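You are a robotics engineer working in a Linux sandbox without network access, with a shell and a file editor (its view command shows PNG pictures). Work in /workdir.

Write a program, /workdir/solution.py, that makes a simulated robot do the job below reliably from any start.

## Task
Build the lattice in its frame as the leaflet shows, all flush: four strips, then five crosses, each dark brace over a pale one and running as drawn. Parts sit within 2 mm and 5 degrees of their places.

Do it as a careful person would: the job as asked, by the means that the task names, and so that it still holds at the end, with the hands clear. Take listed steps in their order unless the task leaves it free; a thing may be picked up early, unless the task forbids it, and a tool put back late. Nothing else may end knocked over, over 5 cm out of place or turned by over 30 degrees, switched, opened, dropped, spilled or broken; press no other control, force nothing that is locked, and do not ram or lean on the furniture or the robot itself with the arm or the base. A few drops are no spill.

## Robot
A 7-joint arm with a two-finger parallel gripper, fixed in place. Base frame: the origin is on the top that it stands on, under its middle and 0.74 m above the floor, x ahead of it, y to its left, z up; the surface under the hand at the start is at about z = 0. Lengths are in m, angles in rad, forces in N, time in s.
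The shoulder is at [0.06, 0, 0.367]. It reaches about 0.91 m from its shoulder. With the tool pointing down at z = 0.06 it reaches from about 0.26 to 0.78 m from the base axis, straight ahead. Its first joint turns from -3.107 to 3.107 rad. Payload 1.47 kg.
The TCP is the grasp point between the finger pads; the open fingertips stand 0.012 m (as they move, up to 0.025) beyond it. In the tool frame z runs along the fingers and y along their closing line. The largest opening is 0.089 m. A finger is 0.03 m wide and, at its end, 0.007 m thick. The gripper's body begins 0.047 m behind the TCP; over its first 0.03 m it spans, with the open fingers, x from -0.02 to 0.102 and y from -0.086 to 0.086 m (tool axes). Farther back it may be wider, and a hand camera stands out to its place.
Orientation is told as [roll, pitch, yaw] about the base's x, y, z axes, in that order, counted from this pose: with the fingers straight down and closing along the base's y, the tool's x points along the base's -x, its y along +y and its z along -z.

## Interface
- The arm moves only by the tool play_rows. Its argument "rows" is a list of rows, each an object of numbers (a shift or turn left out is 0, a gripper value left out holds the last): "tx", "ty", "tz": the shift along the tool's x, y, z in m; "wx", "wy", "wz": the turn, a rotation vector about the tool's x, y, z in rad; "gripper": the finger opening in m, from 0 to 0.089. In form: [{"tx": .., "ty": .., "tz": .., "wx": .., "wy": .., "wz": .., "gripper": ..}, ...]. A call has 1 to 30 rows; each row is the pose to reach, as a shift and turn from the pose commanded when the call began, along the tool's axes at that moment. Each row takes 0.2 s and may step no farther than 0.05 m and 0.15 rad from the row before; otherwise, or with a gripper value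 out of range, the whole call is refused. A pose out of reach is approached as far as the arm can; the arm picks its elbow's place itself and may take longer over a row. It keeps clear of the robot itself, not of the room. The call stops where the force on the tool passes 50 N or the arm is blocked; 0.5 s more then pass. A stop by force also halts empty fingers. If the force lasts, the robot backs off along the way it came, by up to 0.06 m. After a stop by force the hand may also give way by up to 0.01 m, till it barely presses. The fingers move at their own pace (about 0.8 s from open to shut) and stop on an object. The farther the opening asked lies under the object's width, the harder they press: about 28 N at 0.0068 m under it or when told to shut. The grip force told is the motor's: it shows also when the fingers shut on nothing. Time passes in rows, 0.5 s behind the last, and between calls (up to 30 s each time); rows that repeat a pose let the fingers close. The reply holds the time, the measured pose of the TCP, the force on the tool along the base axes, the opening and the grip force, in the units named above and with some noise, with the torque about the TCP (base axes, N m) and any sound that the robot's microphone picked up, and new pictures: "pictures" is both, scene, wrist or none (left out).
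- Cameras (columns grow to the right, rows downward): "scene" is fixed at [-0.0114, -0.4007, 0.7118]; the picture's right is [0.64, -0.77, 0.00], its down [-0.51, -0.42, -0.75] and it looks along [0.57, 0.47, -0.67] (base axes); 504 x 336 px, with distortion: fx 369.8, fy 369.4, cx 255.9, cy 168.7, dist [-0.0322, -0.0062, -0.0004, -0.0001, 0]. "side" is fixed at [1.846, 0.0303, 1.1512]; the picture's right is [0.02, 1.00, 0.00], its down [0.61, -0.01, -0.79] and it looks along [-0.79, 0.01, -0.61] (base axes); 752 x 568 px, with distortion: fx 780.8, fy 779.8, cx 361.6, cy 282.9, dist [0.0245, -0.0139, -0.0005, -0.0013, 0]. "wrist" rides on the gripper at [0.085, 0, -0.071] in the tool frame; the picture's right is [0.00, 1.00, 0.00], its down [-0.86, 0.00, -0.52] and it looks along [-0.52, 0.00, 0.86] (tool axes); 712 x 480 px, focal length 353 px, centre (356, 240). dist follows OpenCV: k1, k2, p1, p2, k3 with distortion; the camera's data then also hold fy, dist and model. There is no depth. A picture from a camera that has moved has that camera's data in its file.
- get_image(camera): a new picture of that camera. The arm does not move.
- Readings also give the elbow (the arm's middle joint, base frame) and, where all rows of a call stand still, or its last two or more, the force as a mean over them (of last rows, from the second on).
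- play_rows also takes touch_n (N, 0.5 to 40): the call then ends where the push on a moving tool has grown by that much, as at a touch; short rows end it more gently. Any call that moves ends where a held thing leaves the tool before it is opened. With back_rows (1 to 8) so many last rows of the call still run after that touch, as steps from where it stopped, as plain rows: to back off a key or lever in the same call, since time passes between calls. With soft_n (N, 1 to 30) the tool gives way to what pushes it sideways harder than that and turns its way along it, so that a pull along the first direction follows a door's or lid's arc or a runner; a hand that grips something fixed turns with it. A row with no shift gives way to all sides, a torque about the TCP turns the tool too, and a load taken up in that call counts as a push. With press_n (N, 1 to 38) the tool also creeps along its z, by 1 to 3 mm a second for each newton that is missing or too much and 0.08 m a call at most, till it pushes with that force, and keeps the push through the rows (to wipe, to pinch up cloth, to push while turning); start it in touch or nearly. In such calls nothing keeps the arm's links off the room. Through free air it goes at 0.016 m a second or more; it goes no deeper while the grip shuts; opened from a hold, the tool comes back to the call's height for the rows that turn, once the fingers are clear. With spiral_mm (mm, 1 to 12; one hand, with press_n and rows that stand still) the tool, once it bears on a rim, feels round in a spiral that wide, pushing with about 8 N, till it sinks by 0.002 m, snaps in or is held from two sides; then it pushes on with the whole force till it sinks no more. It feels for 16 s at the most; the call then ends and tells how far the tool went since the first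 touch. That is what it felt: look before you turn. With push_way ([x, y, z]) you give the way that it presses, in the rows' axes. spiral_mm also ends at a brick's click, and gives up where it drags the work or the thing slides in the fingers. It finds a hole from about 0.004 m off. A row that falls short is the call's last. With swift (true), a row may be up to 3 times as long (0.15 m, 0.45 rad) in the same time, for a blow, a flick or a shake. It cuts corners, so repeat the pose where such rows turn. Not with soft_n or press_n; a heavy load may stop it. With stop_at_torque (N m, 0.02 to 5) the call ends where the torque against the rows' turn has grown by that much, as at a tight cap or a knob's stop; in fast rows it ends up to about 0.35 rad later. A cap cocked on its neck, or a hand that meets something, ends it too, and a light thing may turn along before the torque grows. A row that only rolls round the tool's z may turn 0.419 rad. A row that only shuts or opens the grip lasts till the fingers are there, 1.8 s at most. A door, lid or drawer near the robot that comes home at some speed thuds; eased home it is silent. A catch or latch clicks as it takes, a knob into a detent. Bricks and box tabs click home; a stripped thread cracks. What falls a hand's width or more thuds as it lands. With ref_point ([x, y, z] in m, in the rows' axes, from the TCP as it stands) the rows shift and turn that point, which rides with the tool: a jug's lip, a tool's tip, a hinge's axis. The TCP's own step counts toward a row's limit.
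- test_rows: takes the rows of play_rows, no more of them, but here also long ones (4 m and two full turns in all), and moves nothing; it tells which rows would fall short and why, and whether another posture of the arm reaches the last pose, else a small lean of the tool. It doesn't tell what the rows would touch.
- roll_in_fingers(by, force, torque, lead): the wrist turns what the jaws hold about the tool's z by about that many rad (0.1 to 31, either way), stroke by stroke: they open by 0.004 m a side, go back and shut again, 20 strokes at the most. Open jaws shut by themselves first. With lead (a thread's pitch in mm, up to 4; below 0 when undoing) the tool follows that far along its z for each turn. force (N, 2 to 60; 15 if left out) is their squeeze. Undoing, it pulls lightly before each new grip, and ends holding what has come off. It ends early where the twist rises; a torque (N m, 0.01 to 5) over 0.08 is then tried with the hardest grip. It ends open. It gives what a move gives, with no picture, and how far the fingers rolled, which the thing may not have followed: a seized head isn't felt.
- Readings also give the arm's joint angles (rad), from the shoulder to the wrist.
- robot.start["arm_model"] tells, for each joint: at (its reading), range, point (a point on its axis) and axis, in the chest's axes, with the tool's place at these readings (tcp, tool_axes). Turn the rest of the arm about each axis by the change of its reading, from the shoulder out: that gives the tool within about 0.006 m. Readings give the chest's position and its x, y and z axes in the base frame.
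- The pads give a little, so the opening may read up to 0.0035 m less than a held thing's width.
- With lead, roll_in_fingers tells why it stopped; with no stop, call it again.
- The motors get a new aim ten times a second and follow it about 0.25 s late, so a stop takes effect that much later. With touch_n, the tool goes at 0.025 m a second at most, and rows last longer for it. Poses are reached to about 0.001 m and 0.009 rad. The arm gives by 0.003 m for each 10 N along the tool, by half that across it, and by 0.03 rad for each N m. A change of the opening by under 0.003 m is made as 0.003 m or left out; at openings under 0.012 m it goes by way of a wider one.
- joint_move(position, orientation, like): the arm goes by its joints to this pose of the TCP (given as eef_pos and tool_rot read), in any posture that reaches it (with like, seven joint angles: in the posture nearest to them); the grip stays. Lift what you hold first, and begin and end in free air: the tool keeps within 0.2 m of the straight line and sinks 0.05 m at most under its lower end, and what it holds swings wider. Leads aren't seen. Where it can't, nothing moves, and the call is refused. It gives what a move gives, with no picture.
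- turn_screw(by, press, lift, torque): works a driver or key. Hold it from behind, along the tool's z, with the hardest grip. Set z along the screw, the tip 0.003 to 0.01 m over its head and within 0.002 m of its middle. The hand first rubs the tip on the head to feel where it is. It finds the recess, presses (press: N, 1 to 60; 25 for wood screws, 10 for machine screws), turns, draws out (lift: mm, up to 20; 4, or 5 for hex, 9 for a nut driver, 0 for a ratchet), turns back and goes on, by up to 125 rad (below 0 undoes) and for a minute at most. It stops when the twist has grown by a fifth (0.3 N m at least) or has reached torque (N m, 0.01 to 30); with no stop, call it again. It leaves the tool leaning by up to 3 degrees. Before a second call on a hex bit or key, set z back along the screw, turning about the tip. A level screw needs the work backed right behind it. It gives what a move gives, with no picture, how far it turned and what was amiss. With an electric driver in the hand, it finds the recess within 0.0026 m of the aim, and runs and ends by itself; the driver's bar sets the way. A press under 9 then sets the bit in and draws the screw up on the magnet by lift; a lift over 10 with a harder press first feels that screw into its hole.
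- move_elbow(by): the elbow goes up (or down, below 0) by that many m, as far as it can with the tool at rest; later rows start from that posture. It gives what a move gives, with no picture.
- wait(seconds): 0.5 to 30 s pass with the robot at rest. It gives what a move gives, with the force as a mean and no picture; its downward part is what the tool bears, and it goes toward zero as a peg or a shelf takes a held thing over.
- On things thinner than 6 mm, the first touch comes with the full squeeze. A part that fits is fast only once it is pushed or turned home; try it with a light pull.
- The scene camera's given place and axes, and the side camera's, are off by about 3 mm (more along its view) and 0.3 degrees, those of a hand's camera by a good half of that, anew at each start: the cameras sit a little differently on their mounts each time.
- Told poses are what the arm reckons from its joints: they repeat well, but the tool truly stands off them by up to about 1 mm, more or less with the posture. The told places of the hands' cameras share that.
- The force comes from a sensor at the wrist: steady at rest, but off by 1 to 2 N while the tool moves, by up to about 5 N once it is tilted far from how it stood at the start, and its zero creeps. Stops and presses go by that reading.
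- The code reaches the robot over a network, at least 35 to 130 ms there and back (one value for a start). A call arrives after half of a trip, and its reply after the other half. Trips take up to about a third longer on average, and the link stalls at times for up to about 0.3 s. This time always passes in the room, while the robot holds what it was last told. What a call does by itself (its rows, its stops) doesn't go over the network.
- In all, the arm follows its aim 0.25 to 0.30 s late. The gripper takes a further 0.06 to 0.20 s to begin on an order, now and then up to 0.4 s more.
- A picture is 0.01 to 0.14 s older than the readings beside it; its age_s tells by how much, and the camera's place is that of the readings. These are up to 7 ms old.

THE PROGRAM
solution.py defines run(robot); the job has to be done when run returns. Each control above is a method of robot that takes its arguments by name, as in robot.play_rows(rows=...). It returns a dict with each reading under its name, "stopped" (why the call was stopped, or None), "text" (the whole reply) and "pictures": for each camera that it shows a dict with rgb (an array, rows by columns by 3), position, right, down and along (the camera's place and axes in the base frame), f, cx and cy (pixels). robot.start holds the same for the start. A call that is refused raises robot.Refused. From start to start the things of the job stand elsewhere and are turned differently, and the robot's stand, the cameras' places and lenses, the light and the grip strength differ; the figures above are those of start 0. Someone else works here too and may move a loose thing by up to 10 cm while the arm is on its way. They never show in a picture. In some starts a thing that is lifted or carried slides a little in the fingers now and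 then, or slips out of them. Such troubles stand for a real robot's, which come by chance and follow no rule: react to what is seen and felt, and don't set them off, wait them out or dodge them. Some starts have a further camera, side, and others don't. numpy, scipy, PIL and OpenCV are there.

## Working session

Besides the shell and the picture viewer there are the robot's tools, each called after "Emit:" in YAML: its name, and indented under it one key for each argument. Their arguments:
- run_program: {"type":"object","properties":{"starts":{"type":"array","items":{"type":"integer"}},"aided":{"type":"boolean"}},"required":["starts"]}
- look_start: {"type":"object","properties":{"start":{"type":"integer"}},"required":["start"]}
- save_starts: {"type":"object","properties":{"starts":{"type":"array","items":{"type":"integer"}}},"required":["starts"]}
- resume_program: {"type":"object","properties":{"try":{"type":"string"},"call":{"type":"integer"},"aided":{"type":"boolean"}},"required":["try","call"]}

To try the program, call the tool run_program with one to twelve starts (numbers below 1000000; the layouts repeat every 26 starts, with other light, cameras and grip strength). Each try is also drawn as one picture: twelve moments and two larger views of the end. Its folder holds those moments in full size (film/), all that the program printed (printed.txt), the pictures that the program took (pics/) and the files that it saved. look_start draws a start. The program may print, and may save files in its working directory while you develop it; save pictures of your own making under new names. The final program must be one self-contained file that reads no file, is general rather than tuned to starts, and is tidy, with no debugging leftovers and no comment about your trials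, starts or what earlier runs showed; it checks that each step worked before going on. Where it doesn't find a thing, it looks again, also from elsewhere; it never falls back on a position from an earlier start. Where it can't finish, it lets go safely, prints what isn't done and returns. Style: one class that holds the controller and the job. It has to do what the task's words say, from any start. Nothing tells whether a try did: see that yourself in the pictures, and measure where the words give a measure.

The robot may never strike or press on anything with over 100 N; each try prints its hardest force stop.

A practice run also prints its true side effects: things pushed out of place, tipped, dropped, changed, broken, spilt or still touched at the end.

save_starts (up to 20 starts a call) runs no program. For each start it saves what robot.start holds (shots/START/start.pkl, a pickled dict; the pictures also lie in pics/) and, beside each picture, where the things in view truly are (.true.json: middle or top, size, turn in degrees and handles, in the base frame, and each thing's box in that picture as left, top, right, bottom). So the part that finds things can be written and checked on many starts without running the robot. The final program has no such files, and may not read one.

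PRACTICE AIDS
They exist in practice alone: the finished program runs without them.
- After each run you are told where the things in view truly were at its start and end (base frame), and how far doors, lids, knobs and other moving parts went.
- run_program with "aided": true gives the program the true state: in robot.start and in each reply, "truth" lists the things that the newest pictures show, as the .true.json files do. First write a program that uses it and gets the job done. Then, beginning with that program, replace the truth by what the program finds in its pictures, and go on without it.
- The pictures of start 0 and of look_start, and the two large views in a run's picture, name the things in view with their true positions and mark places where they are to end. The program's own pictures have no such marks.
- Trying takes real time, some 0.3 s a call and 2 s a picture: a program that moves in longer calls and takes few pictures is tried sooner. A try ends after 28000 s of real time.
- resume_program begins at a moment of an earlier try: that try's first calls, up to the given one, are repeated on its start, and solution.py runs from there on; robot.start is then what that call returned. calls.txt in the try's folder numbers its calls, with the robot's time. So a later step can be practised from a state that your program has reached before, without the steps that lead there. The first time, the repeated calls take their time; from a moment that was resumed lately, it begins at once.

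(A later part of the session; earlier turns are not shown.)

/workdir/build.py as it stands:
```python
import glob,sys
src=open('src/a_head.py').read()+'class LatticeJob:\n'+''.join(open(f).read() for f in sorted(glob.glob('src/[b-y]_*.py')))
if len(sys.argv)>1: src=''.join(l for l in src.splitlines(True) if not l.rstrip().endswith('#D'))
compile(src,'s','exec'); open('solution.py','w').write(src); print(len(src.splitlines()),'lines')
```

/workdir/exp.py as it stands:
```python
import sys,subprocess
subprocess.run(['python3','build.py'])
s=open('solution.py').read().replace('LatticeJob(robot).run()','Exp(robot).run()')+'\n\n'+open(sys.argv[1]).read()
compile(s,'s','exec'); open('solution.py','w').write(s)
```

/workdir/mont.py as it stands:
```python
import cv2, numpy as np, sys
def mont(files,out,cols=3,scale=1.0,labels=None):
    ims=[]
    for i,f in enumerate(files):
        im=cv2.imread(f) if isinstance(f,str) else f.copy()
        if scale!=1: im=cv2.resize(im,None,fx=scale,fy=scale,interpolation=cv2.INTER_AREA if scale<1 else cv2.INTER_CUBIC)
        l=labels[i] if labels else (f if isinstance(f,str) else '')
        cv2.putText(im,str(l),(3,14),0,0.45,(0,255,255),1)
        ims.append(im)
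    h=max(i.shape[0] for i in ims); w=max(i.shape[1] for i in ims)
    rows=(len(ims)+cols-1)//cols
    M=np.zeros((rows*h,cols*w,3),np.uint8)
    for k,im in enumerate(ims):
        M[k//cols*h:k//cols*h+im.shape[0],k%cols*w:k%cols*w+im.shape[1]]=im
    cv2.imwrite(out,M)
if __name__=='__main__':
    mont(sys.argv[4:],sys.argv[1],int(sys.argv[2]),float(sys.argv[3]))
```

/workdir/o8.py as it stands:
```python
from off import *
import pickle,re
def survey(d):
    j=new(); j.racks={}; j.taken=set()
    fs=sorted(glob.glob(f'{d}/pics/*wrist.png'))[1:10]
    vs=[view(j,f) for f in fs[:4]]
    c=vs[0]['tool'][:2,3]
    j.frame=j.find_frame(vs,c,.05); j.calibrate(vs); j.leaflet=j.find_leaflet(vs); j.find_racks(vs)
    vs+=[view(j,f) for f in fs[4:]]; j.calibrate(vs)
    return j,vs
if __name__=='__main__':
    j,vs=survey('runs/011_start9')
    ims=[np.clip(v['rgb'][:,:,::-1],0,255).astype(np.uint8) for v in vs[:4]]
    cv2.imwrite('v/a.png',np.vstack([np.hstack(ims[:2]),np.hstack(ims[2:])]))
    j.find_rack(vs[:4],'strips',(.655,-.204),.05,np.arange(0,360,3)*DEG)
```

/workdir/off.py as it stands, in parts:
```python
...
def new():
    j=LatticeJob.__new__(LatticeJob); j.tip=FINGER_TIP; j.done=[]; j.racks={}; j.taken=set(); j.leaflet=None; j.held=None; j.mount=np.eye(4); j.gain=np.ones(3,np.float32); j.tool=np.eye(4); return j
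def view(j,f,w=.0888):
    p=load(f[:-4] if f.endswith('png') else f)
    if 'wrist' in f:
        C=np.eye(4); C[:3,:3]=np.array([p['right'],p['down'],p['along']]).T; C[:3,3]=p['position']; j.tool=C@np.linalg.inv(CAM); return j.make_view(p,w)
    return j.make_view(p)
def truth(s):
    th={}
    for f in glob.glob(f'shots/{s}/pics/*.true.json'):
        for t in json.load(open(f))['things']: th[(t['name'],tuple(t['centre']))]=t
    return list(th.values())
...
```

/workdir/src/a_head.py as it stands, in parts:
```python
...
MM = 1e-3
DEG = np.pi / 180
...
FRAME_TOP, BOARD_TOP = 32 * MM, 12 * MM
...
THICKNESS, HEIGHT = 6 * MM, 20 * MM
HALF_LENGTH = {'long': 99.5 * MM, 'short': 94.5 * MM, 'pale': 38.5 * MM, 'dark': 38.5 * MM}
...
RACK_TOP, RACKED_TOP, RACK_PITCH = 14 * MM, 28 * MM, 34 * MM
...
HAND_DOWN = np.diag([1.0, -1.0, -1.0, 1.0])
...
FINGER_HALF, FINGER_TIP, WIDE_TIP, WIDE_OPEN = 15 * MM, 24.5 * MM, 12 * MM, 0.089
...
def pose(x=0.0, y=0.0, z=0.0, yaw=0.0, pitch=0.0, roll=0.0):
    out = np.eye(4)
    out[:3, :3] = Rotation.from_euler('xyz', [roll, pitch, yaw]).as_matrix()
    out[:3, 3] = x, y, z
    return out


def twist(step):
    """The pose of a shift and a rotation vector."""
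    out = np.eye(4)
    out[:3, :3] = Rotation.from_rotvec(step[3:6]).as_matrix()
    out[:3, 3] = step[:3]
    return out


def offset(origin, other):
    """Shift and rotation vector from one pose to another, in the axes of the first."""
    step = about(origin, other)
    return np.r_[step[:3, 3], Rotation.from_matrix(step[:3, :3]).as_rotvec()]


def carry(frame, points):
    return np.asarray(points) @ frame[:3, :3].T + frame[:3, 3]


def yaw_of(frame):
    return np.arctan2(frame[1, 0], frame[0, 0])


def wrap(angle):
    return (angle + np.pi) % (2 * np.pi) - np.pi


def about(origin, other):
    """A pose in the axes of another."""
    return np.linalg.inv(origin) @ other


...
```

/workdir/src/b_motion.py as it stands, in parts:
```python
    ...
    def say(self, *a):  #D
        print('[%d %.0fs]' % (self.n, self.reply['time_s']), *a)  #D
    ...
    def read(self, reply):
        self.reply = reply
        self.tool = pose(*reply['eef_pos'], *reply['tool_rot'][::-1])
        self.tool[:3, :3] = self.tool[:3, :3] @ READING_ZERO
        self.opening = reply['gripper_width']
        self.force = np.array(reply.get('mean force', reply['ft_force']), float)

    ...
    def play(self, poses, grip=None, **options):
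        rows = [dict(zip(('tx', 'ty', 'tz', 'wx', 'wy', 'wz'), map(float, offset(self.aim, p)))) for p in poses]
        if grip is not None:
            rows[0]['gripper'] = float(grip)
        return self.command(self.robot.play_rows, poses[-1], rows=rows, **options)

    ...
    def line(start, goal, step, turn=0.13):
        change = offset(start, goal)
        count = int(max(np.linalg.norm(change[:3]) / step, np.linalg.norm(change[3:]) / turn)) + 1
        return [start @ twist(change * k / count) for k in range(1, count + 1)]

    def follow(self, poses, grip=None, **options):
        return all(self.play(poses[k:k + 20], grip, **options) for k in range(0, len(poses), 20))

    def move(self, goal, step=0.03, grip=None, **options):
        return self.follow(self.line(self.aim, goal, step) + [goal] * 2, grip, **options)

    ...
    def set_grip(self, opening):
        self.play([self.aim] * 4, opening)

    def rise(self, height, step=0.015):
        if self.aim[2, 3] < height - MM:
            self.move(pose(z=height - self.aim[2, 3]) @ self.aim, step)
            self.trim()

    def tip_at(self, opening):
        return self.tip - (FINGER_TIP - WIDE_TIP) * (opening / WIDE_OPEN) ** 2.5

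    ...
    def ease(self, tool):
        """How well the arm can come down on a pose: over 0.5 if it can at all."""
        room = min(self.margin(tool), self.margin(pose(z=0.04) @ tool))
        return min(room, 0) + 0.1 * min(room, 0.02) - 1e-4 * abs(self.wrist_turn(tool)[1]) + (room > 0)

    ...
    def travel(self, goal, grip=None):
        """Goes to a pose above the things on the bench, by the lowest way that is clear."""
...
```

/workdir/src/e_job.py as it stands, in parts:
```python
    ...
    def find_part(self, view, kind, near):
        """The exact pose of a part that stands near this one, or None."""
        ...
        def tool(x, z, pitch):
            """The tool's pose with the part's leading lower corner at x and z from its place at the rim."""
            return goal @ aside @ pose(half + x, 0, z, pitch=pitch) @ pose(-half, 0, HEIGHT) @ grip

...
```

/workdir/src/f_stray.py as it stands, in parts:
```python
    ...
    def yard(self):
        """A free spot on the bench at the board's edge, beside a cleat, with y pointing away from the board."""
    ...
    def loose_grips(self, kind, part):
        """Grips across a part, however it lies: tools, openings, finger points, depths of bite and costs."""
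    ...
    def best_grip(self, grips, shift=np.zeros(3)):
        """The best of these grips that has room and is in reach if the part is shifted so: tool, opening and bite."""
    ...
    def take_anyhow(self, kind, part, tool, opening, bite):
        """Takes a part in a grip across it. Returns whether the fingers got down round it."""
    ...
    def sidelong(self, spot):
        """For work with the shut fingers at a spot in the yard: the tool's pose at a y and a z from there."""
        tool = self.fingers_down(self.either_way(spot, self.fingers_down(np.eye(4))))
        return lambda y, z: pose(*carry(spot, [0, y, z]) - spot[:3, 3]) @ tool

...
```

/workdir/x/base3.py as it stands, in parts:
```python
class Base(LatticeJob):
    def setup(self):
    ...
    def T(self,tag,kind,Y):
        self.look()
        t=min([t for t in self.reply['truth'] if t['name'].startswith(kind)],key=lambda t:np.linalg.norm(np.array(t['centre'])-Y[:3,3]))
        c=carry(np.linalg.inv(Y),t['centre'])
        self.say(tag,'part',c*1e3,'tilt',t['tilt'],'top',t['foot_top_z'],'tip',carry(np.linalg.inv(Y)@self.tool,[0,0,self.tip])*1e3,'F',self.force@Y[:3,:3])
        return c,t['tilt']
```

```bash
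cd /workdir; cat x/base3.py > x/r3.py; cat >> x/r3.py <<'E'
class Exp(Base):
    def run(self):
        self.setup(); K='pale'; Y=self.yard()
        c,_=self.T('start',K,Y); spot=Y@pose(c[0])
        at0=self.sidelong(spot)
        for mode,inter in [('pad',2.0),('pad',2.0),('pad',0),('pad',0),('side',2.0),('side',0),('back',2.0),('back',0)]:
            c,tilt=self.T('rep %s %.1f'%(mode,inter),K,spot); y=c[1]
            if tilt<20 or tilt>160:
                self.travel(at0(-0.008,0.04),0.0); self.move(at0(-0.008,0.015),3*MM); self.move(at0(y+0.002,0.015),2*MM); self.rise(0.06)
                c,tilt=self.T('knocked',K,spot); y=c[1]
            if mode=='pad':
                w=WIDE_OPEN
                hands=[pose(roll=-22*DEG)@pose(y=-w/2,yaw=a)@HAND_DOWN@pose(z=-self.tip_at(w)) for a in (0,np.pi)]
            elif mode=='side':
                w=0.0
                hands=[pose(y=FINGER_HALF,yaw=a)@HAND_DOWN@pose(z=-self.tip_at(w)) for a in (np.pi/2,-np.pi/2)]
            else:
                w=0.0
                hands=[pose(y=6.3*MM,yaw=a)@HAND_DOWN@pose(z=-self.tip_at(w)) for a in (0,np.pi)]
            hand=max(hands,key=lambda h:self.ease(spot@h))
            at=lambda y,z: spot@pose(0,y,z)@hand
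            where=lambda: about(spot,self.tool@np.linalg.inv(hand))[1:3,3]
            self.travel(at(y + 0.018, 0.025), w)
            self.move(at(y+0.018,-3*MM),2*MM,touch_n=3)
            floor=where()[1]; z0=floor+0.8*MM
            self.move(at(0.014,z0),2*MM,touch_n=4)
            wall=where()[0]-HEIGHT
            self.T('pushed wall %.1f z %.1f floor %.1f'%(wall*1e3,where()[1]*1e3,floor*1e3),K,spot)
            h=max(z0,MM)
            arc=lambda a: at(wall+(HEIGHT-inter*MM)*np.cos(a)+(THICKNESS-h)*np.sin(a),(HEIGHT-inter*MM)*np.sin(a)+h*np.cos(a))
            if inter:
                self.play([arc(0)]*4); self.T('  preload',K,spot)
                self.play([arc(a) for a in np.linspace(5,30,5)*DEG]+[arc(30*DEG)]); self.T('  arc30',K,spot)
                self.play([arc(a) for a in np.linspace(36,84,9)*DEG]+[arc(84*DEG)]); self.T('  arc',K,spot)
            else:
                way=(self.aim[:3,:3].T@-spot[:3,1]).tolist()
                self.play([self.aim]*4+[pose(z=z)@self.aim for z in np.arange(1,11)*MM],press_n=4,push_way=way); self.aim=self.tool
                self.T('  pressed',K,spot)
                self.play([self.aim]*2+[pose(z=z)@self.aim for z in np.arange(1,5)*MM],press_n=3,push_way=way); self.aim=self.tool
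                self.T('  pressed',K,spot)
            self.rise(self.aim[2,3]+0.025,4*MM); self.T('lifted',K,spot)
E
python3 exp.py x/r3.py
```

```text
1325 lines
```

Emit:
resume_program:
  try: "018_start3"
  call: 292
  aided: true

```text
start 3: the program ran to its end; ended at 709 s after 98 calls; force stops 0; side effects: none; picture: runs/021_start3/film.png
truly, at the start (base frame, m): long lattice strip middle [0.362, -0.119, 0.018], turned 169.0 degrees; long lattice strip middle [0.356, -0.152, 0.018], turned 169.0 degrees; short lattice strip middle [0.349, -0.185, 0.018], turned 169.0 degrees; short lattice strip middle [0.342, -0.219, 0.018], turned 169.0 degrees; pale brace middle [0.628, 0.23, 0.018], turned 103.0 degrees; pale brace middle [0.661, 0.237, 0.018], turned 103.0 degrees; pale brace middle [0.694, 0.245, 0.018], turned 103.0 degrees; pale brace middle [0.727, 0.252, 0.018], turned 103.0 degrees; pale brace middle [0.76, 0.26, 0.018], turned 103.0 degrees; dark brace middle [0.604, 0.337, 0.018], turned 103.0 degrees; dark brace middle [0.637, 0.345, 0.018], turned 103.0 degrees; dark brace middle [0.67, 0.352, 0.018], turned 103.0 degrees; dark brace middle [0.703, 0.36, 0.018], turned 103.0 degrees; dark brace middle [0.737, 0.367, 0.018], turned 103.0 degrees; strip rack middle [0.352, -0.169, 0.007], turned 79.0 degrees
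truly, at the end (base frame, m): long lattice strip middle [0.47, 0.124, 0.022], turned -135.0 degrees; long lattice strip middle [0.513, 0.081, 0.022], turned -135.0 degrees; short lattice strip middle [0.514, 0.124, 0.022], turned 135.0 degrees; short lattice strip middle [0.47, 0.081, 0.022], turned 135.0 degrees; pale brace middle [0.492, 0.015, 0.022], turned 90.0 degrees; pale brace middle [0.404, 0.102, 0.022], turned 0.0 degrees; pale brace middle [0.492, 0.102, 0.022], turned 1.0 degrees; pale brace middle [0.579, 0.102, 0.022], turned 179.0 degrees; pale brace middle [0.629, 0.044, 0.003], turned 45.0 degrees; dark brace middle [0.604, 0.337, 0.018], turned 103.0 degrees; dark brace middle [0.637, 0.345, 0.018], turned 103.0 degrees; dark brace middle [0.67, 0.352, 0.018], turned 103.0 degrees; dark brace middle [0.703, 0.36, 0.018], turned 103.0 degrees; dark brace middle [0.737, 0.367, 0.018], turned 103.0 degrees; brace rack middle [0.682, 0.299, 0.007], turned 13.0 degrees; strip rack middle [0.352, -0.169, 0.007], turned 78.0 degrees
```

```bash
cd /workdir; grep -v "stop stopped" runs/021_start3/log.txt | cut -c1-150
```

```text
[1 570s] start part [ 0.09 28.55  3.  ] tilt 90 top [0.0, 0.006] tip [ 29.26  45.73 175.4 ] F [0.21 0.21 0.5 ]
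[2 570s] rep pad 2.0 part [-0.   28.55  3.  ] tilt 90 top [0.0, 0.006] tip [ 29.17  45.73 175.4 ] F [0.21 0.21 0.5 ]
[7 584s] pushed wall -0.5 z 2.9 floor 2.2 part [ 0.03 10.17  3.  ] tilt 89 top [0.0, 0.006] tip [  0.57 -26.48   7.98] F [ 0.07  2.19 -0.3 ]
[9 586s]   preload part [ 0.03 10.17  3.  ] tilt 89 top [0.0, 0.006] tip [  0.25 -26.5    7.96] F [ 0.75  3.8  -0.39]
[11 588s]   arc30 part [ 0.03 10.17  3.  ] tilt 90 top [0.0, 0.006] tip [ -0.06 -29.85  15.8 ] F [ 0.07  1.2  -0.3 ]
[13 591s]   arc part [ 0.03 10.17  3.  ] tilt 90 top [0.0, 0.006] tip [ -0.68 -41.61  22.68] F [-0.    1.27 -0.3 ]
[15 593s] lifted part [ 0.03 10.17  3.  ] tilt 90 top [0.0, 0.006] tip [ -0.04 -41.87  47.7 ] F [ 0.13  1.22 -0.33]
[16 593s] rep pad 2.0 part [ 0.03 10.17  3.  ] tilt 90 top [0.0, 0.006] tip [ -0.04 -41.87  47.7 ] F [ 0.13  1.22 -0.33]
[20 601s] pushed wall -0.6 z 2.8 floor 2.0 part [ 0.03 10.17  3.  ] tilt 89 top [0.0, 0.006] tip [ -0.53 -26.58   7.63] F [-0.07  2.33 -0.4 ]
[22 602s]   preload part [ 0.03 10.17  3.  ] tilt 89 top [0.0, 0.006] tip [ -0.2  -26.59   8.22] F [-0.25  4.18 -0.58]
[24 604s]   arc30 part [ 0.73 10.88  3.  ] tilt 90 top [0.0, 0.006] tip [  0.43 -29.53  16.37] F [ 0.14  1.27 -0.5 ]
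[26 607s]   arc part [ 0.73 10.88  3.  ] tilt 90 top [0.0, 0.006] tip [ -0.19 -41.34  23.17] F [-0.    1.13 -0.3 ]
[28 609s] lifted part [ 0.73 10.88  3.  ] tilt 90 top [0.0, 0.006] tip [  0.01 -41.41  47.87] F [-0.02  1.12 -0.45]
[29 609s] rep pad 0.0 part [ 0.73 10.88  3.  ] tilt 90 top [0.0, 0.006] tip [  0.01 -41.41  47.87] F [-0.02  1.12 -0.45]
[33 616s] pushed wall -0.5 z 3.3 floor 2.2 part [ 0.73 10.88  3.  ] tilt 88 top [0.0, 0.007] tip [  0.37 -26.49   8.  ] F [-0.14  2.26 -0.3 ]
[35 620s]   pressed part [ 1.44 10.17  3.  ] tilt 90 top [0.0, 0.006] tip [ -0.45 -30.36  17.7 ] F [-0.14  1.27 -0.4 ]
[37 622s]   pressed part [ 1.44 10.17  3.  ] tilt 90 top [0.0, 0.006] tip [  0.26 -33.05  21.6 ] F [-0.14  1.13 -0.4 ]
[39 624s] lifted part [ 1.44 10.17  3.  ] tilt 90 top [0.0, 0.006] tip [  0.19 -33.26  46.3 ] F [-0.    1.16 -0.3 ]
[40 624s] rep pad 0.0 part [ 1.44 10.17  3.  ] tilt 90 top [0.0, 0.006] tip [  0.19 -33.26  46.3 ] F [-0.    1.16 -0.3 ]
[44 632s] pushed wall -0.5 z 2.0 floor 1.7 part [ 1.44 10.17  3.  ] tilt 90 top [0.0, 0.006] tip [  0.01 -26.46   6.94] F [ 0.28  2.12 -0.1 ]
[46 636s]   pressed part [ 1.44 10.17  3.  ] tilt 90 top [0.0, 0.006] tip [ -0.21 -30.15  16.68] F [-0.14  1.27 -0.3 ]
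[48 637s]   pressed part [ 1.44 10.17  3.  ] tilt 90 top [0.0, 0.006] tip [  0.01 -34.23  20.8 ] F [-0.28  1.13 -0.5 ]
[50 640s] lifted part [ 1.44 10.17  3.  ] tilt 90 top [0.0, 0.006] tip [ -0.14 -33.66  46.  ] F [-0.18  1.08 -0.37]
[51 640s] rep side 2.0 part [ 1.44 10.17  3.  ] tilt 90 top [0.0, 0.006] tip [ -0.14 -33.66  46.  ] F [-0.18  1.08 -0.37]
[55 651s] pushed wall -0.2 z 0.2 floor -0.2 part [ 2.15 10.88  3.  ] tilt 90 top [0.0, 0.006] tip [ 0.06 34.83  0.3 ] F [0.21 1.06 0.3 ]
[57 652s]   preload part [ 2.15 10.88  4.  ] tilt 88 top [0.0, 0.007] tip [ 0.15 34.99  1.4 ] F [-0.42  3.72  0.26]
[59 654s]   arc30 part [ 2.15 10.88  3.  ] tilt 90 top [0.0, 0.006] tip [-0.1  32.47  9.8 ] F [-0.28  0.14  0.2 ]
[61 657s]   arc part [ 2.15 10.88  3.  ] tilt 90 top [0.0, 0.006] tip [-0.3  21.93 18.2 ] F [-0.14  0.14  0.1 ]
[63 660s] lifted part [ 2.15 10.88  3.  ] tilt 90 top [0.0, 0.006] tip [ 0.05 22.   43.2 ] F [-0.22  0.06 -0.04]
[64 660s] rep side 0.0 part [ 2.15 10.88  3.  ] tilt 90 top [0.0, 0.006] tip [ 0.05 22.   43.2 ] F [-0.22  0.06 -0.04]
[68 667s] pushed wall 0.2 z 0.7 floor 0.2 part [ 2.15 10.88  3.  ] tilt 89 top [0.0, 0.007] tip [-0.22 35.23  0.8 ] F [0.14 0.85 0.2 ]
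[70 671s]   pressed part [ 1.44 10.17  3.  ] tilt 90 top [0.0, 0.006] tip [-0.47 28.23 10.1 ] F [-0.28  0.28  0.3 ]
[72 673s]   pressed part [ 1.44 10.17  3.  ] tilt 90 top [0.0, 0.006] tip [-0.74 19.18 14.8 ] F [-0.21 -0.07  0.1 ]
[74 675s] lifted part [ 1.44 10.17  3.  ] tilt 90 top [0.0, 0.006] tip [-0.06 20.1  39.5 ] F [-0.17  0.01  0.19]
[75 675s] rep back 2.0 part [ 1.44 10.17  3.  ] tilt 90 top [0.0, 0.006] tip [-0.06 20.1  39.5 ] F [-0.17  0.01  0.19]
[79 685s] pushed wall 0.4 z 0.7 floor -0.1 part [ 1.44 10.17  3.  ] tilt 90 top [0.0, 0.006] tip [-0.19 26.67  0.7 ] F [-0.43  1.13  0.6 ]
[81 687s]   preload part [ 2.15 10.88  3.  ] tilt 88 top [0.0, 0.007] tip [ 0.17 26.45  1.1 ] F [-0.52  3.24 -0.13]
[83 689s]   arc30 part [ 2.85 10.17  3.  ] tilt 90 top [0.0, 0.006] tip [ 0.41 24.45  9.6 ] F [-0.21  0.07  0.  ]
[85 691s]   arc part [ 2.85 10.17  3.  ] tilt 90 top [0.0, 0.006] tip [-0.   13.27 17.4 ] F [-0.35  0.21  0.  ]
[87 694s] lifted part [ 2.85 10.17  3.  ] tilt 90 top [0.0, 0.006] tip [ 0.56 13.56 42.8 ] F [-0.1   0.07  0.08]
[88 694s] rep back 0.0 part [ 2.85 10.17  3.  ] tilt 90 top [0.0, 0.006] tip [ 0.56 13.56 42.8 ] F [-0.1   0.07  0.08]
[92 701s] pushed wall 0.3 z 0.5 floor -0.1 part [ 2.85 10.17  3.  ] tilt 89 top [0.0, 0.007] tip [ 0.02 26.58  0.6 ] F [-0.36  1.34  0.1 ]
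[94 705s]   pressed part [ 3.56 10.88  3.  ] tilt 90 top [0.0, 0.006] tip [-0.13 18.61 10.7 ] F [-0.14  0.28  0.1 ]
[96 707s]   pressed part [ 3.56 10.88  3.  ] tilt 90 top [0.0, 0.006] tip [ 0.03  9.7  14.9 ] F [-0.07 -0.07  0.4 ]
[98 709s] lifted part [ 3.56 10.88  3.  ] tilt 90 top [0.0, 0.006] tip [ 0.03  9.39 39.3 ] F [-0.25  0.26  0.16]
```

```bash
cd /workdir; cat > x/lean.py <<'E'
class Exp(Base):
    def run(self):
        self.setup(); K=KIND; Y=self.yard()
        for rep in range(6):
            c,tilt=self.T('rep',K,Y); spot=Y@pose(c[0]); y=c[1]; at0=self.sidelong(spot)
            t=min([t for t in self.reply['truth'] if t['name'].startswith(K)],key=lambda t:np.linalg.norm(np.array(t['centre'])-Y[:3,3]))
            if tilt<20 or tilt>160:
                self.travel(at0(-0.008,0.04),0.0); self.move(at0(-0.008,0.015),3*MM); self.move(at0(y+0.002,0.015),2*MM); self.rise(0.06)
                c,tilt=self.T('knocked',K,spot); y=c[1]
            if y<19*MM:
                self.travel(at0(y+0.002,0.03),0.0); self.move(at0(y+0.002,0.0),2.5*MM,touch_n=3)
                self.follow([self.aim] * 3 + self.line(self.aim, pose(*spot[:3,1]*0.02) @ self.aim, 3 * MM), press_n=4); self.aim=self.tool; self.rise(0.06)
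                c,tilt=self.T('dragged',K,spot); y=c[1]
            t=min([t for t in self.reply['truth'] if t['name'].startswith(K)],key=lambda t:np.linalg.norm(np.array(t['centre'])-Y[:3,3]))
            yaw=yaw_of(spot)+wrap(2*(t['yaw']*DEG-yaw_of(spot)))/2
            part=pose(*t['centre'],yaw,roll=np.pi/2)@pose(z=HEIGHT/2)
            g=self.best_grip(self.loose_grips(K,part))
            if g is None or not self.take_anyhow(K,part,*g): self.say('no grip'); continue
            lean=[30,30,30,25,25,33][rep]*DEG; s=[4,4,3,4,5,4][rep]*MM
            tool=Y@pose(z=BOARD_TOP,roll=np.pi/2-lean)@pose(y=THICKNESS/2,z=s)@np.linalg.inv(self.held)
            self.say('ease',self.ease(tool))
            self.travel(pose(z=0.03)@tool)
            self.move(pose(z=-2*MM)@tool,2.5*MM,touch_n=3)
            self.T('placed %.1f'%((self.tool[2,3]-tool[2,3])*1e3),K,Y)
            self.held=None
            self.set_grip(self.opening+3.5*MM)
            self.T('opened',K,Y)
            self.move(pose(*-Y[:3,1]*0.010)@self.aim,1.5*MM,touch_n=3)
            self.T('pushed',K,Y)
            self.move(self.aim@pose(z=-0.035),4*MM)
            self.T('left',K,Y)
E
(cat x/base3.py; echo "KIND='pale'"; cat x/lean.py) > x/l1.py; python3 exp.py x/l1.py
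```

```text
1325 lines
```

Emit:
resume_program:
  try: "018_start3"
  call: 292
  aided: true

```text
start 3: the program ran to its end; ended at 677 s after 65 calls; force stops 0; side effects: none; picture: runs/022_start3/film.png
truly, at the start (base frame, m): long lattice strip middle [0.362, -0.119, 0.018], turned 169.0 degrees; long lattice strip middle [0.356, -0.152, 0.018], turned 169.0 degrees; short lattice strip middle [0.349, -0.185, 0.018], turned 169.0 degrees; short lattice strip middle [0.342, -0.219, 0.018], turned 169.0 degrees; pale brace middle [0.628, 0.23, 0.018], turned 103.0 degrees; pale brace middle [0.661, 0.237, 0.018], turned 103.0 degrees; pale brace middle [0.694, 0.245, 0.018], turned 103.0 degrees; pale brace middle [0.727, 0.252, 0.018], turned 103.0 degrees; pale brace middle [0.76, 0.26, 0.018], turned 103.0 degrees; dark brace middle [0.604, 0.337, 0.018], turned 103.0 degrees; dark brace middle [0.637, 0.345, 0.018], turned 103.0 degrees; dark brace middle [0.67, 0.352, 0.018], turned 103.0 degrees; dark brace middle [0.703, 0.36, 0.018], turned 103.0 degrees; dark brace middle [0.737, 0.367, 0.018], turned 103.0 degrees; strip rack middle [0.352, -0.169, 0.007], turned 79.0 degrees
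truly, at the end (base frame, m): long lattice strip middle [0.47, 0.124, 0.022], turned -135.0 degrees; long lattice strip middle [0.513, 0.081, 0.022], turned -135.0 degrees; short lattice strip middle [0.514, 0.124, 0.022], turned 135.0 degrees; short lattice strip middle [0.47, 0.081, 0.022], turned 135.0 degrees; pale brace middle [0.492, 0.015, 0.022], turned 90.0 degrees; pale brace middle [0.404, 0.102, 0.022], turned 0.0 degrees; pale brace middle [0.492, 0.102, 0.022], turned 1.0 degrees; pale brace middle [0.579, 0.102, 0.022], turned 179.0 degrees; pale brace middle [0.627, 0.048, 0.009], turned 45.0 degrees; dark brace middle [0.604, 0.337, 0.018], turned 103.0 degrees; dark brace middle [0.637, 0.345, 0.018], turned 103.0 degrees; dark brace middle [0.67, 0.352, 0.018], turned 103.0 degrees; dark brace middle [0.703, 0.36, 0.018], turned 103.0 degrees; dark brace middle [0.737, 0.367, 0.018], turned 103.0 degrees; brace rack middle [0.682, 0.299, 0.007], turned 13.0 degrees; strip rack middle [0.352, -0.169, 0.007], turned 78.0 degrees
```

```bash
cd /workdir; grep -v "stop stopped" runs/022_start3/log.txt | cut -c1-150
```

```text
[1 570s] rep part [ 0.09 28.55  3.  ] tilt 90 top [0.0, 0.006] tip [ 29.26  45.73 175.4 ] F [0.21 0.21 0.5 ]
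[1 570s] ANYHOW [ -0.    21.08 -10.  ] lean 0 opening 30.0 bite 5.5
[4 578s]    width 20.1 short by 1.3
[6 582s] ease 1.0013783793807267
[9 588s] placed 0.6 part [ 0.83  6.64 11.  ] tilt 120 top [0.004, 0.019] tip [0.27 5.37 9.29] F [ 0.14  2.12 -0.1 ]
[11 590s] opened part [0.83 6.64 9.  ] tilt 134 top [0.0, 0.018] tip [0.2  5.29 9.39] F [ 0.    1.58 -0.46]
[13 592s] pushed part [ 0.84  2.39 13.  ] tilt 158 top [0.002, 0.024] tip [ 0.85 -1.67  9.63] F [ 0.21  4.5  -0.66]
[15 595s] left part [ 0.12  5.93 10.  ] tilt 180 top [0.0, 0.02] tip [ 0.47 15.61 39.95] F [ 0.13  1.57 -0.59]
[16 595s] rep part [ 0.12  5.93 10.  ] tilt 180 top [0.0, 0.02] tip [ 0.47 15.61 39.95] F [ 0.13  1.57 -0.59]
[22 610s] knocked part [-0.72 17.95  3.  ] tilt 90 top [0.0, 0.006] tip [-0.    8.07 35.4 ] F [-0.    0.2   0.21]
[27 619s] dragged part [-1.45 34.21  3.  ] tilt 90 top [0.0, 0.006] tip [-0.26 40.22 34.  ] F [0.01 0.   0.29]
[27 619s] ANYHOW [ -0.    21.08 -10.  ] lean 0 opening 30.0 bite 5.5
[30 627s]    width 20.1 short by 1.4
[32 631s] ease 1.0019147676714655
[35 636s] placed 10.2 part [ 0.83  5.22 19.  ] tilt 60 top [0.012, 0.027] tip [ 0.19  4.68 18.87] F [-0.36  2.05 -0.3 ]
[37 637s] opened part [ 0.83  9.46 10.  ] tilt 0 top [0.0, 0.02] tip [ 0.26  4.61 18.87] F [-0.19  1.6  -0.48]
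[39 640s] pushed part [0.83 5.22 9.  ] tilt 38 top [0.0, 0.019] tip [-0.01 -3.98 18.65] F [-0.06  3.42 -0.51]
[41 643s] left part [0.83 5.22 9.  ] tilt 38 top [0.0, 0.019] tip [ 0.25 12.1  49.37] F [-0.12  1.48 -0.69]
[42 643s] rep part [0.83 5.22 9.  ] tilt 38 top [0.0, 0.019] tip [ 0.25 12.1  49.37] F [-0.12  1.48 -0.69]
[47 652s] dragged part [0.7  7.34 9.  ] tilt 46 top [0.0, 0.018] tip [ 0.54 27.31 34.9 ] F [-0.02 -0.01  0.41]
[47 652s] no grip
[48 652s] rep part [1.54 7.34 9.  ] tilt 46 top [0.0, 0.018] tip [ 1.37 27.31 34.9 ] F [-0.02 -0.01  0.41]
[53 660s] dragged part [-0.    7.34  9.  ] tilt 46 top [0.0, 0.018] tip [ 0.04 29.08 35.2 ] F [-0.23  0.05  0.13]
[53 660s] no grip
[54 660s] rep part [1.54 7.34 9.  ] tilt 46 top [0.0, 0.018] tip [ 1.58 29.08 35.2 ] F [-0.23  0.05  0.13]
[59 669s] dragged part [0.71 6.64 9.  ] tilt 45 top [0.0, 0.018] tip [ 0.4  28.58 35.  ] F [-0.14 -0.11  0.39]
[59 669s] no grip
[60 669s] rep part [2.24 6.64 9.  ] tilt 45 top [0.0, 0.018] tip [ 1.93 28.58 35.  ] F [-0.14 -0.11  0.39]
[65 677s] dragged part [-0.    6.64  9.  ] tilt 45 top [0.0, 0.018] tip [ 0.39 28.79 35.  ] F [-0.1   0.04  0.19]
[65 677s] no grip
```

```bash
cd /workdir; grep -n -B14 "does not meet" runs/018_start7/log.txt | cut -c1-160; grep -h "TRUE" runs/01[78]*/log.txt | awk '{$1="";$2="";print}' | sort -t'[' -k2 | awk 'NR%4==0' | head -30
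```

```text
204-[321 607s]    [  0.29 -11.64] [  0.88   0.47 -11.62] [  0.27 -11.69] F [ 0.28 -0.11  0.2 ]
205-[325 616s]   touch -0.2 F [-2.14 -0.34  9.11]
206-[326 617s] GRASP dark faces lean 0 q7 1.0 margin 0.045
207-[328 622s] part dark score 1.17 share 0.84 fit [ 4.97  2.22  0.02 -9.47] grow 0.57
208-[331 628s] grip 0.0061 20.2 err [-0.2  -0.3   0.12 -2.    0.   -2.4 ]
209-[335 636s] frame share 0.88 [ 0.11  0.06  0.27 -0.52 -0.7   0.34]
210-[335 636s]    TRUE [-4.15 -0.63  0.79] 1 [0.087, 0.107]
211-[335 636s] held share 0.43 [-0.65 -1.06  0.11 -0.    0.07 -1.24] grow -0.02 w 0.0061
212-[337 640s]    settled 0 [-0.05  0.09] [-0.06  0.01  0.27]
213-[338 642s]    [-1.95 -3.  ] [-1.76  0.05 -2.72] [0.19 3.2 ] F [-0.01  0.15  0.15]
214-[339 644s]    [ 0.05 -3.  ] [ 0.44 -0.15 -2.62] [-0.   3.3] F [-0.12  0.06 -0.09]
215-[340 645s]    [ 1.05 -3.  ] [ 1.24 -0.54 -2.72] [-0.4  3.2] F [-0.21 -0.01 -0.07]
216-[341 646s]    [ 2.05 -3.  ] [ 2.54 -0.14 -2.92] [-0.  3.] F [-0.18  0.1  -0.12]
217-[342 648s]    [ 3.05 -3.  ] [ 3.44 -0.64 -2.82] [-0.5  3.1] F [-0.21  0.09  0.02]
218:Trouble with a dark brace: its end does not meet the wall.
  TRUE [ 0.09 0.41 -0.37] 1 [0.087, 0.108]
  TRUE [ 0.21 -0.4 0.3 ] 1 [0.087, 0.107]
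  TRUE [ 0.37 0.15 -0.36] 0 [0.086, 0.107]
  TRUE [ 0.52 0.15 -0.12] 1 [0.085, 0.105]
  TRUE [ 0.65 -0.53 -0.41] 0 [0.086, 0.107]
  TRUE [ 0.99 -0.38 0.56] 0 [0.087, 0.107]
  TRUE [-0. -0.15 0.36] 1 [0.087, 0.107]
  TRUE [-0.12 0.19 -0.62] 0 [0.086, 0.106]
  TRUE [-0.23 -0.55 0.15] 1 [0.087, 0.107]
  TRUE [-0.36 -0.07 0.34] 0 [0.087, 0.107]
  TRUE [-0.42 0.16 0.14] 0 [0.087, 0.107]
  TRUE [-0.66 -0.81 0.56] 1 [0.087, 0.107]
  TRUE [-0.86 0.65 -0.27] 0 [0.087, 0.108]
  TRUE [-0.95 0.23 -2.59] 2 [0.081, 0.107]
  TRUE [0.15 0.31 0.61] 0 [0.087, 0.108]
  TRUE [0.48 0.3 0.3 ] 1 [0.087, 0.107]
  TRUE [0.89 0.17 0.15] 1 [0.087, 0.107]
  TRUE [1.27 0.04 0.28] 1 [0.087, 0.107]
```

```bash
cd /workdir; python3 - <<'E'
import cv2,numpy as np
a=cv2.imread('runs/018_start7/d328_part.jpg'); b=cv2.imread('runs/018_start7/d335_held.jpg')
cv2.imwrite('v/m.png',np.hstack([cv2.resize(x[120:480,230:490],None,fx=2.5,fy=2.5,interpolation=cv2.INTER_CUBIC) for x in (a,b)]))
E
grep "part dark" runs/018_start7/log.txt | cut -c1-140
```

```text
[279 532s] part dark score 1.17 share 0.98 fit [ 0.    2.04 -0.09 -7.94] grow 0.45
[304 576s] part dark score 1.06 share 0.89 fit [ 0.14  1.94 -0.12 -4.41] grow 0.59
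[328 622s] part dark score 1.17 share 0.84 fit [ 4.97  2.22  0.02 -9.47] grow 0.57
[359 684s] part dark score 1.28 share 1.00 fit [ 0.02 -0.03 -0.02 -1.83] grow -0.08
[382 726s] part dark score 1.18 share 0.88 fit [ 0.68  2.39 -0.17 -7.67] grow 0.38
[404 770s] part dark score 1.30 share 0.93 fit [ 0.88  2.15 -0.18 -7.54] grow 0.39
```

View /workdir/v/m.png

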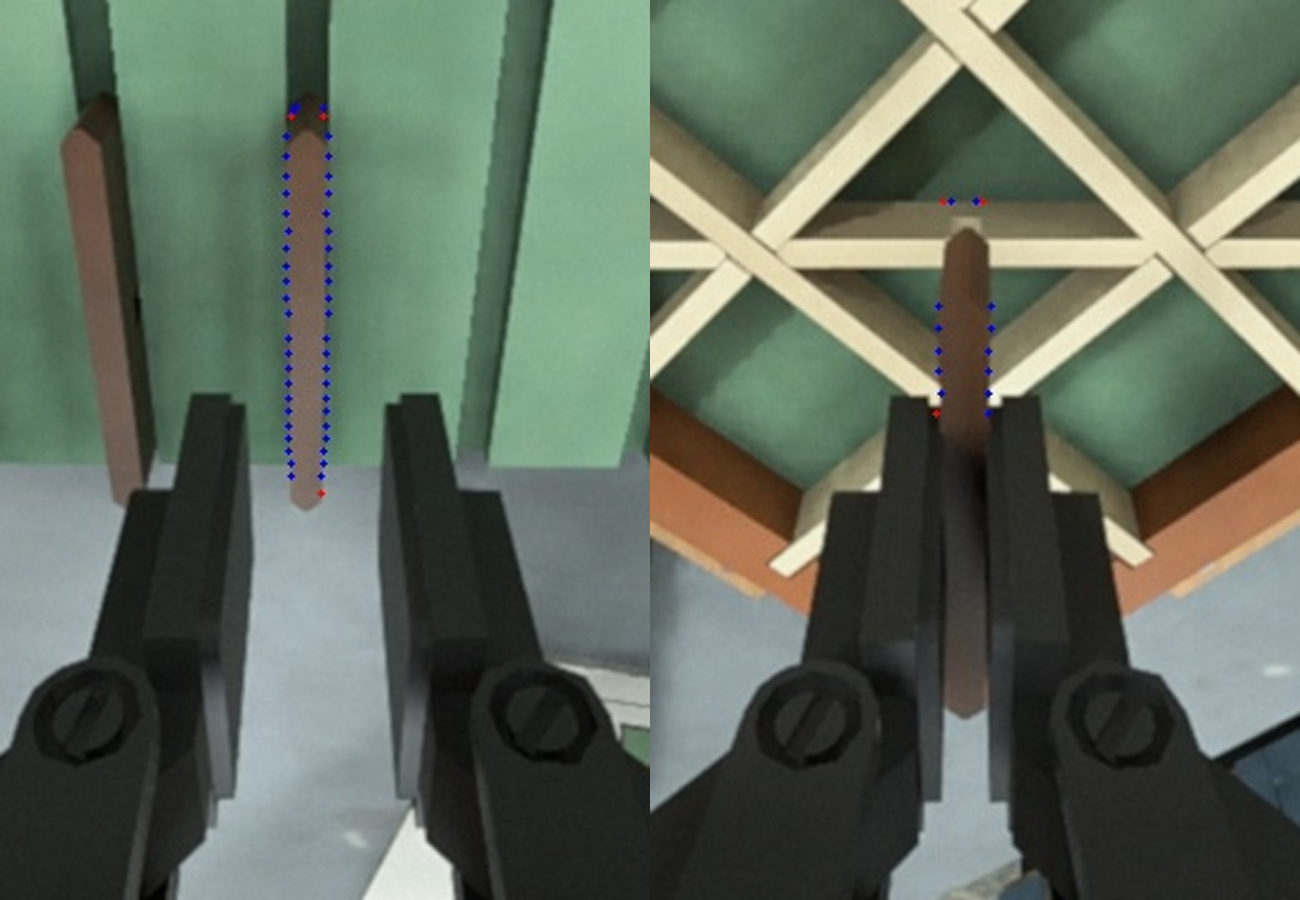

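```bash
cd /workdir; ls runs/018_start7/pics | head -8; ls runs/018_start7/pics | wc -l; grep calib runs/018_start7/log.txt; cat o9.py | head -40; cat runs/018_start7/pics/$(ls runs/018_start7/pics | grep json | sed -n 30p) | head -c 900; cat geo.py | head -30
```

```text
000_scene.json
000_scene.png
000_side.json
000_side.png
000_wrist.json
000_wrist.png
005_wrist.json
005_wrist.png
106
calibration 0.99 [ 0.23 -0.35  1.9   1.71  0.29 -1.03] [0.93 0.99 1.01]
calibration 0.98 [ 0.14 -0.51  1.95  1.46 -0.3   1.04] [0.94 1.   1.02]
from o8 import *
import io,contextlib
def faces(kind,P):
    h=HALF_LENGTH[kind]; xs=np.r_[-.7,-.55,.55,.7]*h
    return {'top':(carry(P,grid(xs,0,0)),P[:3,2]),'s1':(carry(P,grid(xs,.003,-.006)),P[:3,1]),'s2':(carry(P,grid(xs,-.003,-.006)),-P[:3,1])}
data={}
for d in sorted(glob.glob('runs/01[01]_*')):
    s=int(d.split('start')[1])
    with contextlib.redirect_stdout(io.StringIO()): j,vs=survey(d)
    st={}
    def add(key,pts,n,minc=.3):
        for v in vs:
            c,seen=j.sample(v,pts); ray=j.camera(v)[:3,3]-pts; ray/=np.linalg.norm(ray,axis=1)[:,None]
            ok=seen&(ray@n>minc)&(ray[:,2]>.7)
            st.setdefault(key,[]).extend(c[ok])
    for t in truth(s):
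        k=t['name'].split()[0]
        if k in HALF_LENGTH:
            for f,(pts,n) in faces(k,pose(*t['centre'][:2],.028,t['yaw']*DEG)).items(): add(('dark' if k=='dark' else 'pale')+('T' if f=='top' else 'S'),pts,n)
    for k in range(4):
        S=j.frame@pose(yaw=k*np.pi/2)
        add('rim',carry(S,grid([-.06,0,.06],.099,0)),S[:3,2]); add('wall',carry(S,grid([-.06,0,.06],.09,-.01)),-S[:3,1]); add('cleat',carry(S,grid([-.015,0,.015],.118,-.011)),S[:3,2])
        add('table',carry(S,grid([-.13,.13],.145,-.032)),S[:3,2])
    print(s,j.gain)
    for k,c in st.items():
        c=np.array(c)+4; data.setdefault(k,[]).append(c)
pickle.dump(data,open('v/col.pkl','wb'))
cols={'paleT':(0,255,255),'paleS':(0,180,0),'darkT':(255,0,255),'darkS':(255,0,0),'rim':(0,0,255),'wall':(0,0,130),'cleat':(0,140,255),'table':(128,128,128)}
im=np.full((700,1400,3),235,np.uint8)
for g in np.arange(-.3,1.01,.1):
    for o in (0,700): x=o+int((g+.3)*530); cv2.line(im,(x,0),(x,700),(200,200,200)); cv2.putText(im,'%.1f'%g,(x,695),0,.4,(0,0,0))
for g in np.arange(-.9,.21,.1): y=int((.2-g)*620); cv2.line(im,(0,y),(700,y),(200,200,200)); cv2.putText(im,'%.1f'%g,(0,y),0,.4,(0,0,0))
for g in range(0,290,20): y=int((290-g)*2.4); cv2.line(im,(700,y),(1400,y),(200,200,200)); cv2.putText(im,'%d'%g,(700,y),0,.4,(0,0,0))
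for i,(k,c) in enumerate(data.items()):
    c=np.vstack(c); w=np.log(c[:,0]/c[:,1]); b=np.log(c[:,2]/c[:,1])
    for a,bb,g in zip(w,b,c[:,1]):
        cv2.circle(im,(int((a+.3)*530),int((.2-bb)*620)),1,cols[k],-1); cv2.circle(im,(700+int((a+.3)*530),int((290-g)*2.4)),1,cols[k],-1)
    cv2.putText(im,k,(600,20+18*i),0,.6,cols[k],2)
cv2.imwrite('v/a.png',im)
{"position": [0.526, 0.0672, 0.1925], "right": [-0.0049, -1.0, 0.0028], "down": [-0.8563, 0.0056, 0.5166], "along": [-0.5166, 0.0001, -0.8563], "f": 353.2, "cx": 356.0, "cy": 240.0, "age_s": 0.019}import numpy as np, cv2, json, pickle
def load(path):
    p=json.load(open(path+'.json'))
    p={k:(np.array(v) if isinstance(v,list) else v) for k,v in p.items()}
    p['rgb']=cv2.imread(path+'.png')[:,:,::-1].copy()
    return p
def axes(p): return np.array([p['right'],p['down'],p['along']])
def project(p,X):
    c=(np.asarray(X,float)-p['position'])@axes(p).T
    x=c[...,0]/c[...,2]; y=c[...,1]/c[...,2]
    if 'dist' in p:
        k1,k2,p1,p2,k3=p['dist']; r2=x*x+y*y; g=1+k1*r2+k2*r2*r2+k3*r2**3
        x,y=x*g+2*p1*x*y+p2*(r2+2*x*x),y*g+p1*(r2+2*y*y)+2*p2*x*y
    return np.stack([p['cx']+p['f']*x,p['cy']+p.get('fy',p['f'])*y],-1)
def back(p,uv,z):
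    uv=np.asarray(uv,float)
    d=np.stack([(uv[...,0]-p['cx'])/p['f'],(uv[...,1]-p['cy'])/p.get('fy',p['f']),np.ones(uv.shape[:-1])],-1)@axes(p)
    return p['position']+d*((z-p['position'][2])/d[...,2])[...,None]
def ortho(p,c,yaw,z,half,res):
    n=int(2*half/res)
    a=(np.arange(n)-(n-1)/2)*res
    U,V=np.meshgrid(a,-a)
    X=np.stack([c[0]+U*np.cos(yaw)-V*np.sin(yaw),c[1]+U*np.sin(yaw)+V*np.cos(yaw),np.full_like(U,z)],-1)
    uv=project(p,X).astype(np.float32)
    return cv2.remap(p['rgb'],uv[...,0],uv[...,1],cv2.INTER_CUBIC)
```

```bash
cd /workdir; cat > op.py <<'E'
"""offline: find_part on all saved grasp pictures"""
from off import *
import re,io,contextlib
from multiprocessing import Pool
def one(d):
    s=int(d.split('start')[1])%26; L=open(d+'/log.txt').read(); out=[]
    cal=re.findall(r'calibration \S+ \[(.*?)\] \[(.*?)\]',L)
    if not cal: return out
    j=new(); j.mount=twist(np.array(cal[-1][0].split(),float)*1e-3); j.gain=np.array(cal[-1][1].split(),np.float32); j.reply={'time_s':0}; j.n=0; j.dump=lambda t:None
    T=truth(s); rng=np.random.default_rng(0)
    for m in re.finditer(r'GRASP (\w+) (\w+).*\n(?:.*stop.*\n)*\[(\d+) \d+s\] part',L):
        kind,how,n=m.groups(); f=d+'/pics/%03d_wrist.png'%int(n)
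        if not os.path.exists(f): continue
        v=view(j,f,.0888 if how=='ends' else .018)
        tip=carry(j.tool,[0,0,.02]); t=min([t for t in T if t['name'].startswith(kind)],key=lambda t:np.hypot(*(np.array(t['centre'])-tip)[:2]))
        if np.hypot(*(np.array(t['centre'])-tip)[:2])>.025: continue
        P=pose(*t['centre'][:2],RACKED_TOP,t['yaw']*DEG)
        if P[:3,0]@j.tool[:3,0]<0: P=P@pose(yaw=np.pi)
        with contextlib.redirect_stdout(io.StringIO()) as o: p=j.find_part(v,kind,P@pose(rng.uniform(-4,4)*MM,rng.uniform(-3,3)*MM,0,rng.uniform(-1,1)*DEG))
        sh=float(re.findall(r'share (\S+)',o.getvalue())[-1])
        out.append((d,n,kind,how,sh,None if p is None else offset(P,p)[[0,1,5]]*1e3))
    return out
if __name__=='__main__':
    R=sum(Pool(4).map(one,sorted(d for d in glob.glob('runs/0*') if os.path.exists(d+'/log.txt'))),[])
    for k in HALF_LENGTH:
        E=np.array([r[5] for r in R if r[2]==k and r[5] is not None]); S=[r[4] for r in R if r[2]==k]
        print(k,len(E),'mean',E.mean(0),'sd',E.std(0),'share',np.percentile(S,[0,10,50]))
    for r in R:
        if r[5] is None or abs(r[5][0])>1.6 or abs(r[5][1])>1.6: print(r)
E
nproc; python3 op.py
```

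```text
2/workdir/op.py:27: RuntimeWarning: Mean of empty slice.
  print(k,len(E),'mean',E.mean(0),'sd',E.std(0),'share',np.percentile(S,[0,10,50]))
numpy/_core/_methods.py:144: RuntimeWarning: invalid value encountered in scalar divide
  ret = ret.dtype.type(ret / rcount)
numpy/_core/_methods.py:222: RuntimeWarning: Degrees of freedom <= 0 for slice
  ret = _var(a, axis=axis, dtype=dtype, out=out, ddof=ddof,
numpy/_core/_methods.py:180: RuntimeWarning: invalid value encountered in divide
  arrmean = um.true_divide(arrmean, div, out=arrmean,
numpy/_core/_methods.py:214: RuntimeWarning: invalid value encountered in scalar divide
  ret = ret.dtype.type(ret / rcount)
Traceback (most recent call last):
  File "/workdir/op.py", line 27, in <module>
    print(k,len(E),'mean',E.mean(0),'sd',E.std(0),'share',np.percentile(S,[0,10,50]))
                                                          ~~~~~~~~~~~~~^^^^^^^^^^^^^
IndexError: index -1 is out of bounds for axis 0 with size 0
```

```bash
cd /workdir; ls runs/018_start7/pics | grep png | tr '\n' ' '; echo; grep -n "get_image" runs/018_start7/calls.txt | head -20 | tr '\n' ' '; grep " part " runs/018_start7/log.txt | cut -c1-30 | head -5; cat runs/018_start7/pics/0{26,27,28}_wrist.json; ls shots
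```

```text
000_scene.png 000_side.png 000_wrist.png 005_wrist.png 008_wrist.png 010_wrist.png 013_wrist.png 015_wrist.png 018_wrist.png 020_wrist.png 023_wrist.png 025_wrist.png 028_wrist.png 034_wrist.png 043_wrist.png 071_wrist.png 079_wrist.png 105_wrist.png 114_wrist.png 137_wrist.png 146_wrist.png 150_wrist.png 152_wrist.png 154_wrist.png 158_wrist.png 166_wrist.png 190_wrist.png 198_wrist.png 218_wrist.png 226_wrist.png 245_wrist.png 253_wrist.png 272_wrist.png 280_wrist.png 297_wrist.png 305_wrist.png 323_wrist.png 331_wrist.png 349_wrist.png 357_wrist.png 375_wrist.png 382_wrist.png 398_wrist.png 400_wrist.png 402_wrist.png 404_wrist.png 407_wrist.png 415_wrist.png 432_wrist.png 439_wrist.png 455_wrist.png 462_wrist.png 479_wrist.png 
4:4 10.1 s get_image 6:6 14.0 s get_image 8:8 17.9 s get_image 10:10 21.9 s get_image 12:12 26.0 s get_image 14:14 30.0 s get_image 16:16 33.9 s get_image 18:18 36.7 s get_image 20:20 40.6 s get_image 22:22 44.6 s get_image 27:27 56.9 s get_image 34:34 69.0 s get_image 55:55 109.1 s get_image 62:62 121.6 s get_image 83:83 162.0 s get_image 90:90 174.6 s get_image 110:110 213.7 s get_image 118:118 230.6 s get_image 121:121 235.6 s get_image 123:123 239.5 s get_image [27 57s] part long score 1.30 
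[55 109s] part long score 1.26
[83 162s] part short score 1.2
[110 214s] part short score 0.
[128 250s] part short score 1.
{"position": [0.5334, 0.2247, 0.2704], "right": [-0.4995, -0.8663, -0.0008], "down": [-0.7424, 0.4276, 0.5158], "along": [-0.4466, 0.2583, -0.8567], "f": 353.2, "cx": 356.0, "cy": 240.0, "age_s": 0.044}0
1
10
11
12
13
14
15
16
17
18
2
20
21
22
23
24
25
3
4
6
7
8
9cat: runs/018_start7/pics/026_wrist.json: No such file or directory
cat: runs/018_start7/pics/027_wrist.json: No such file or directory
```

```bash
cd /workdir; python3 - <<'E'
s=open('op.py').read()
s=s.replace("f=d+'/pics/%03d_wrist.png'%int(n)\n        if not os.path.exists(f): continue","f=PIC.get(int(n))\n        if f is None: continue")
s=s.replace("    T=truth(s);","    PIC=pics(d); T=truth(s);")
s=s.replace("def one(d):","""def pics(d):
    return dict(zip([int(l.split()[0]) for l in open(d+'/calls.txt') if 'get_image' in l],sorted(glob.glob(d+'/pics/*_wrist.png'))[1:]))
def one(d):""").replace('Pool(4)','Pool(2)')
open('op.py','w').write(s)
E
time python3 op.py; grep " part " runs/018_start7/log.txt | sed -n 4,5p
```

```text
long 33 mean [ 0.06  0.07 -2.83] sd [0.58 0.56 6.16] share [0.93 0.96 0.98]
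short 28 mean [ 0.23  0.01 -2.74] sd [0.77 0.75 6.57] share [1. 1. 1.]
pale 49 mean [ 0.01  0.26 -1.06] sd [0.6  0.48 6.43] share [0.92 0.98 1.  ]
dark 43 mean [-0.11  0.15 -0.39] sd [0.58 0.75 6.07] share [0.8  0.84 0.93]
('runs/011_start11', '56', 'long', 'faces', 1.0, array([ 0.04,  1.96, -3.31]))
('runs/011_start11', '128', 'short', 'faces', 1.0, array([ 0.84, -1.87, -4.56]))
('runs/011_start8', '83', 'short', 'faces', 1.0, array([-2.44,  0.21,  4.74]))
[110 214s] part short score 0.99 share 1.00 fit [ 1.4   1.95 -0.03  0.54] grow 0.42
[128 250s] part short score 1.25 share 1.00 fit [ 0.05 -0.07  0.02 -0.15] grow 0.38
real	0m6.410s
user	0m10.871s
sys	0m0.276s
```

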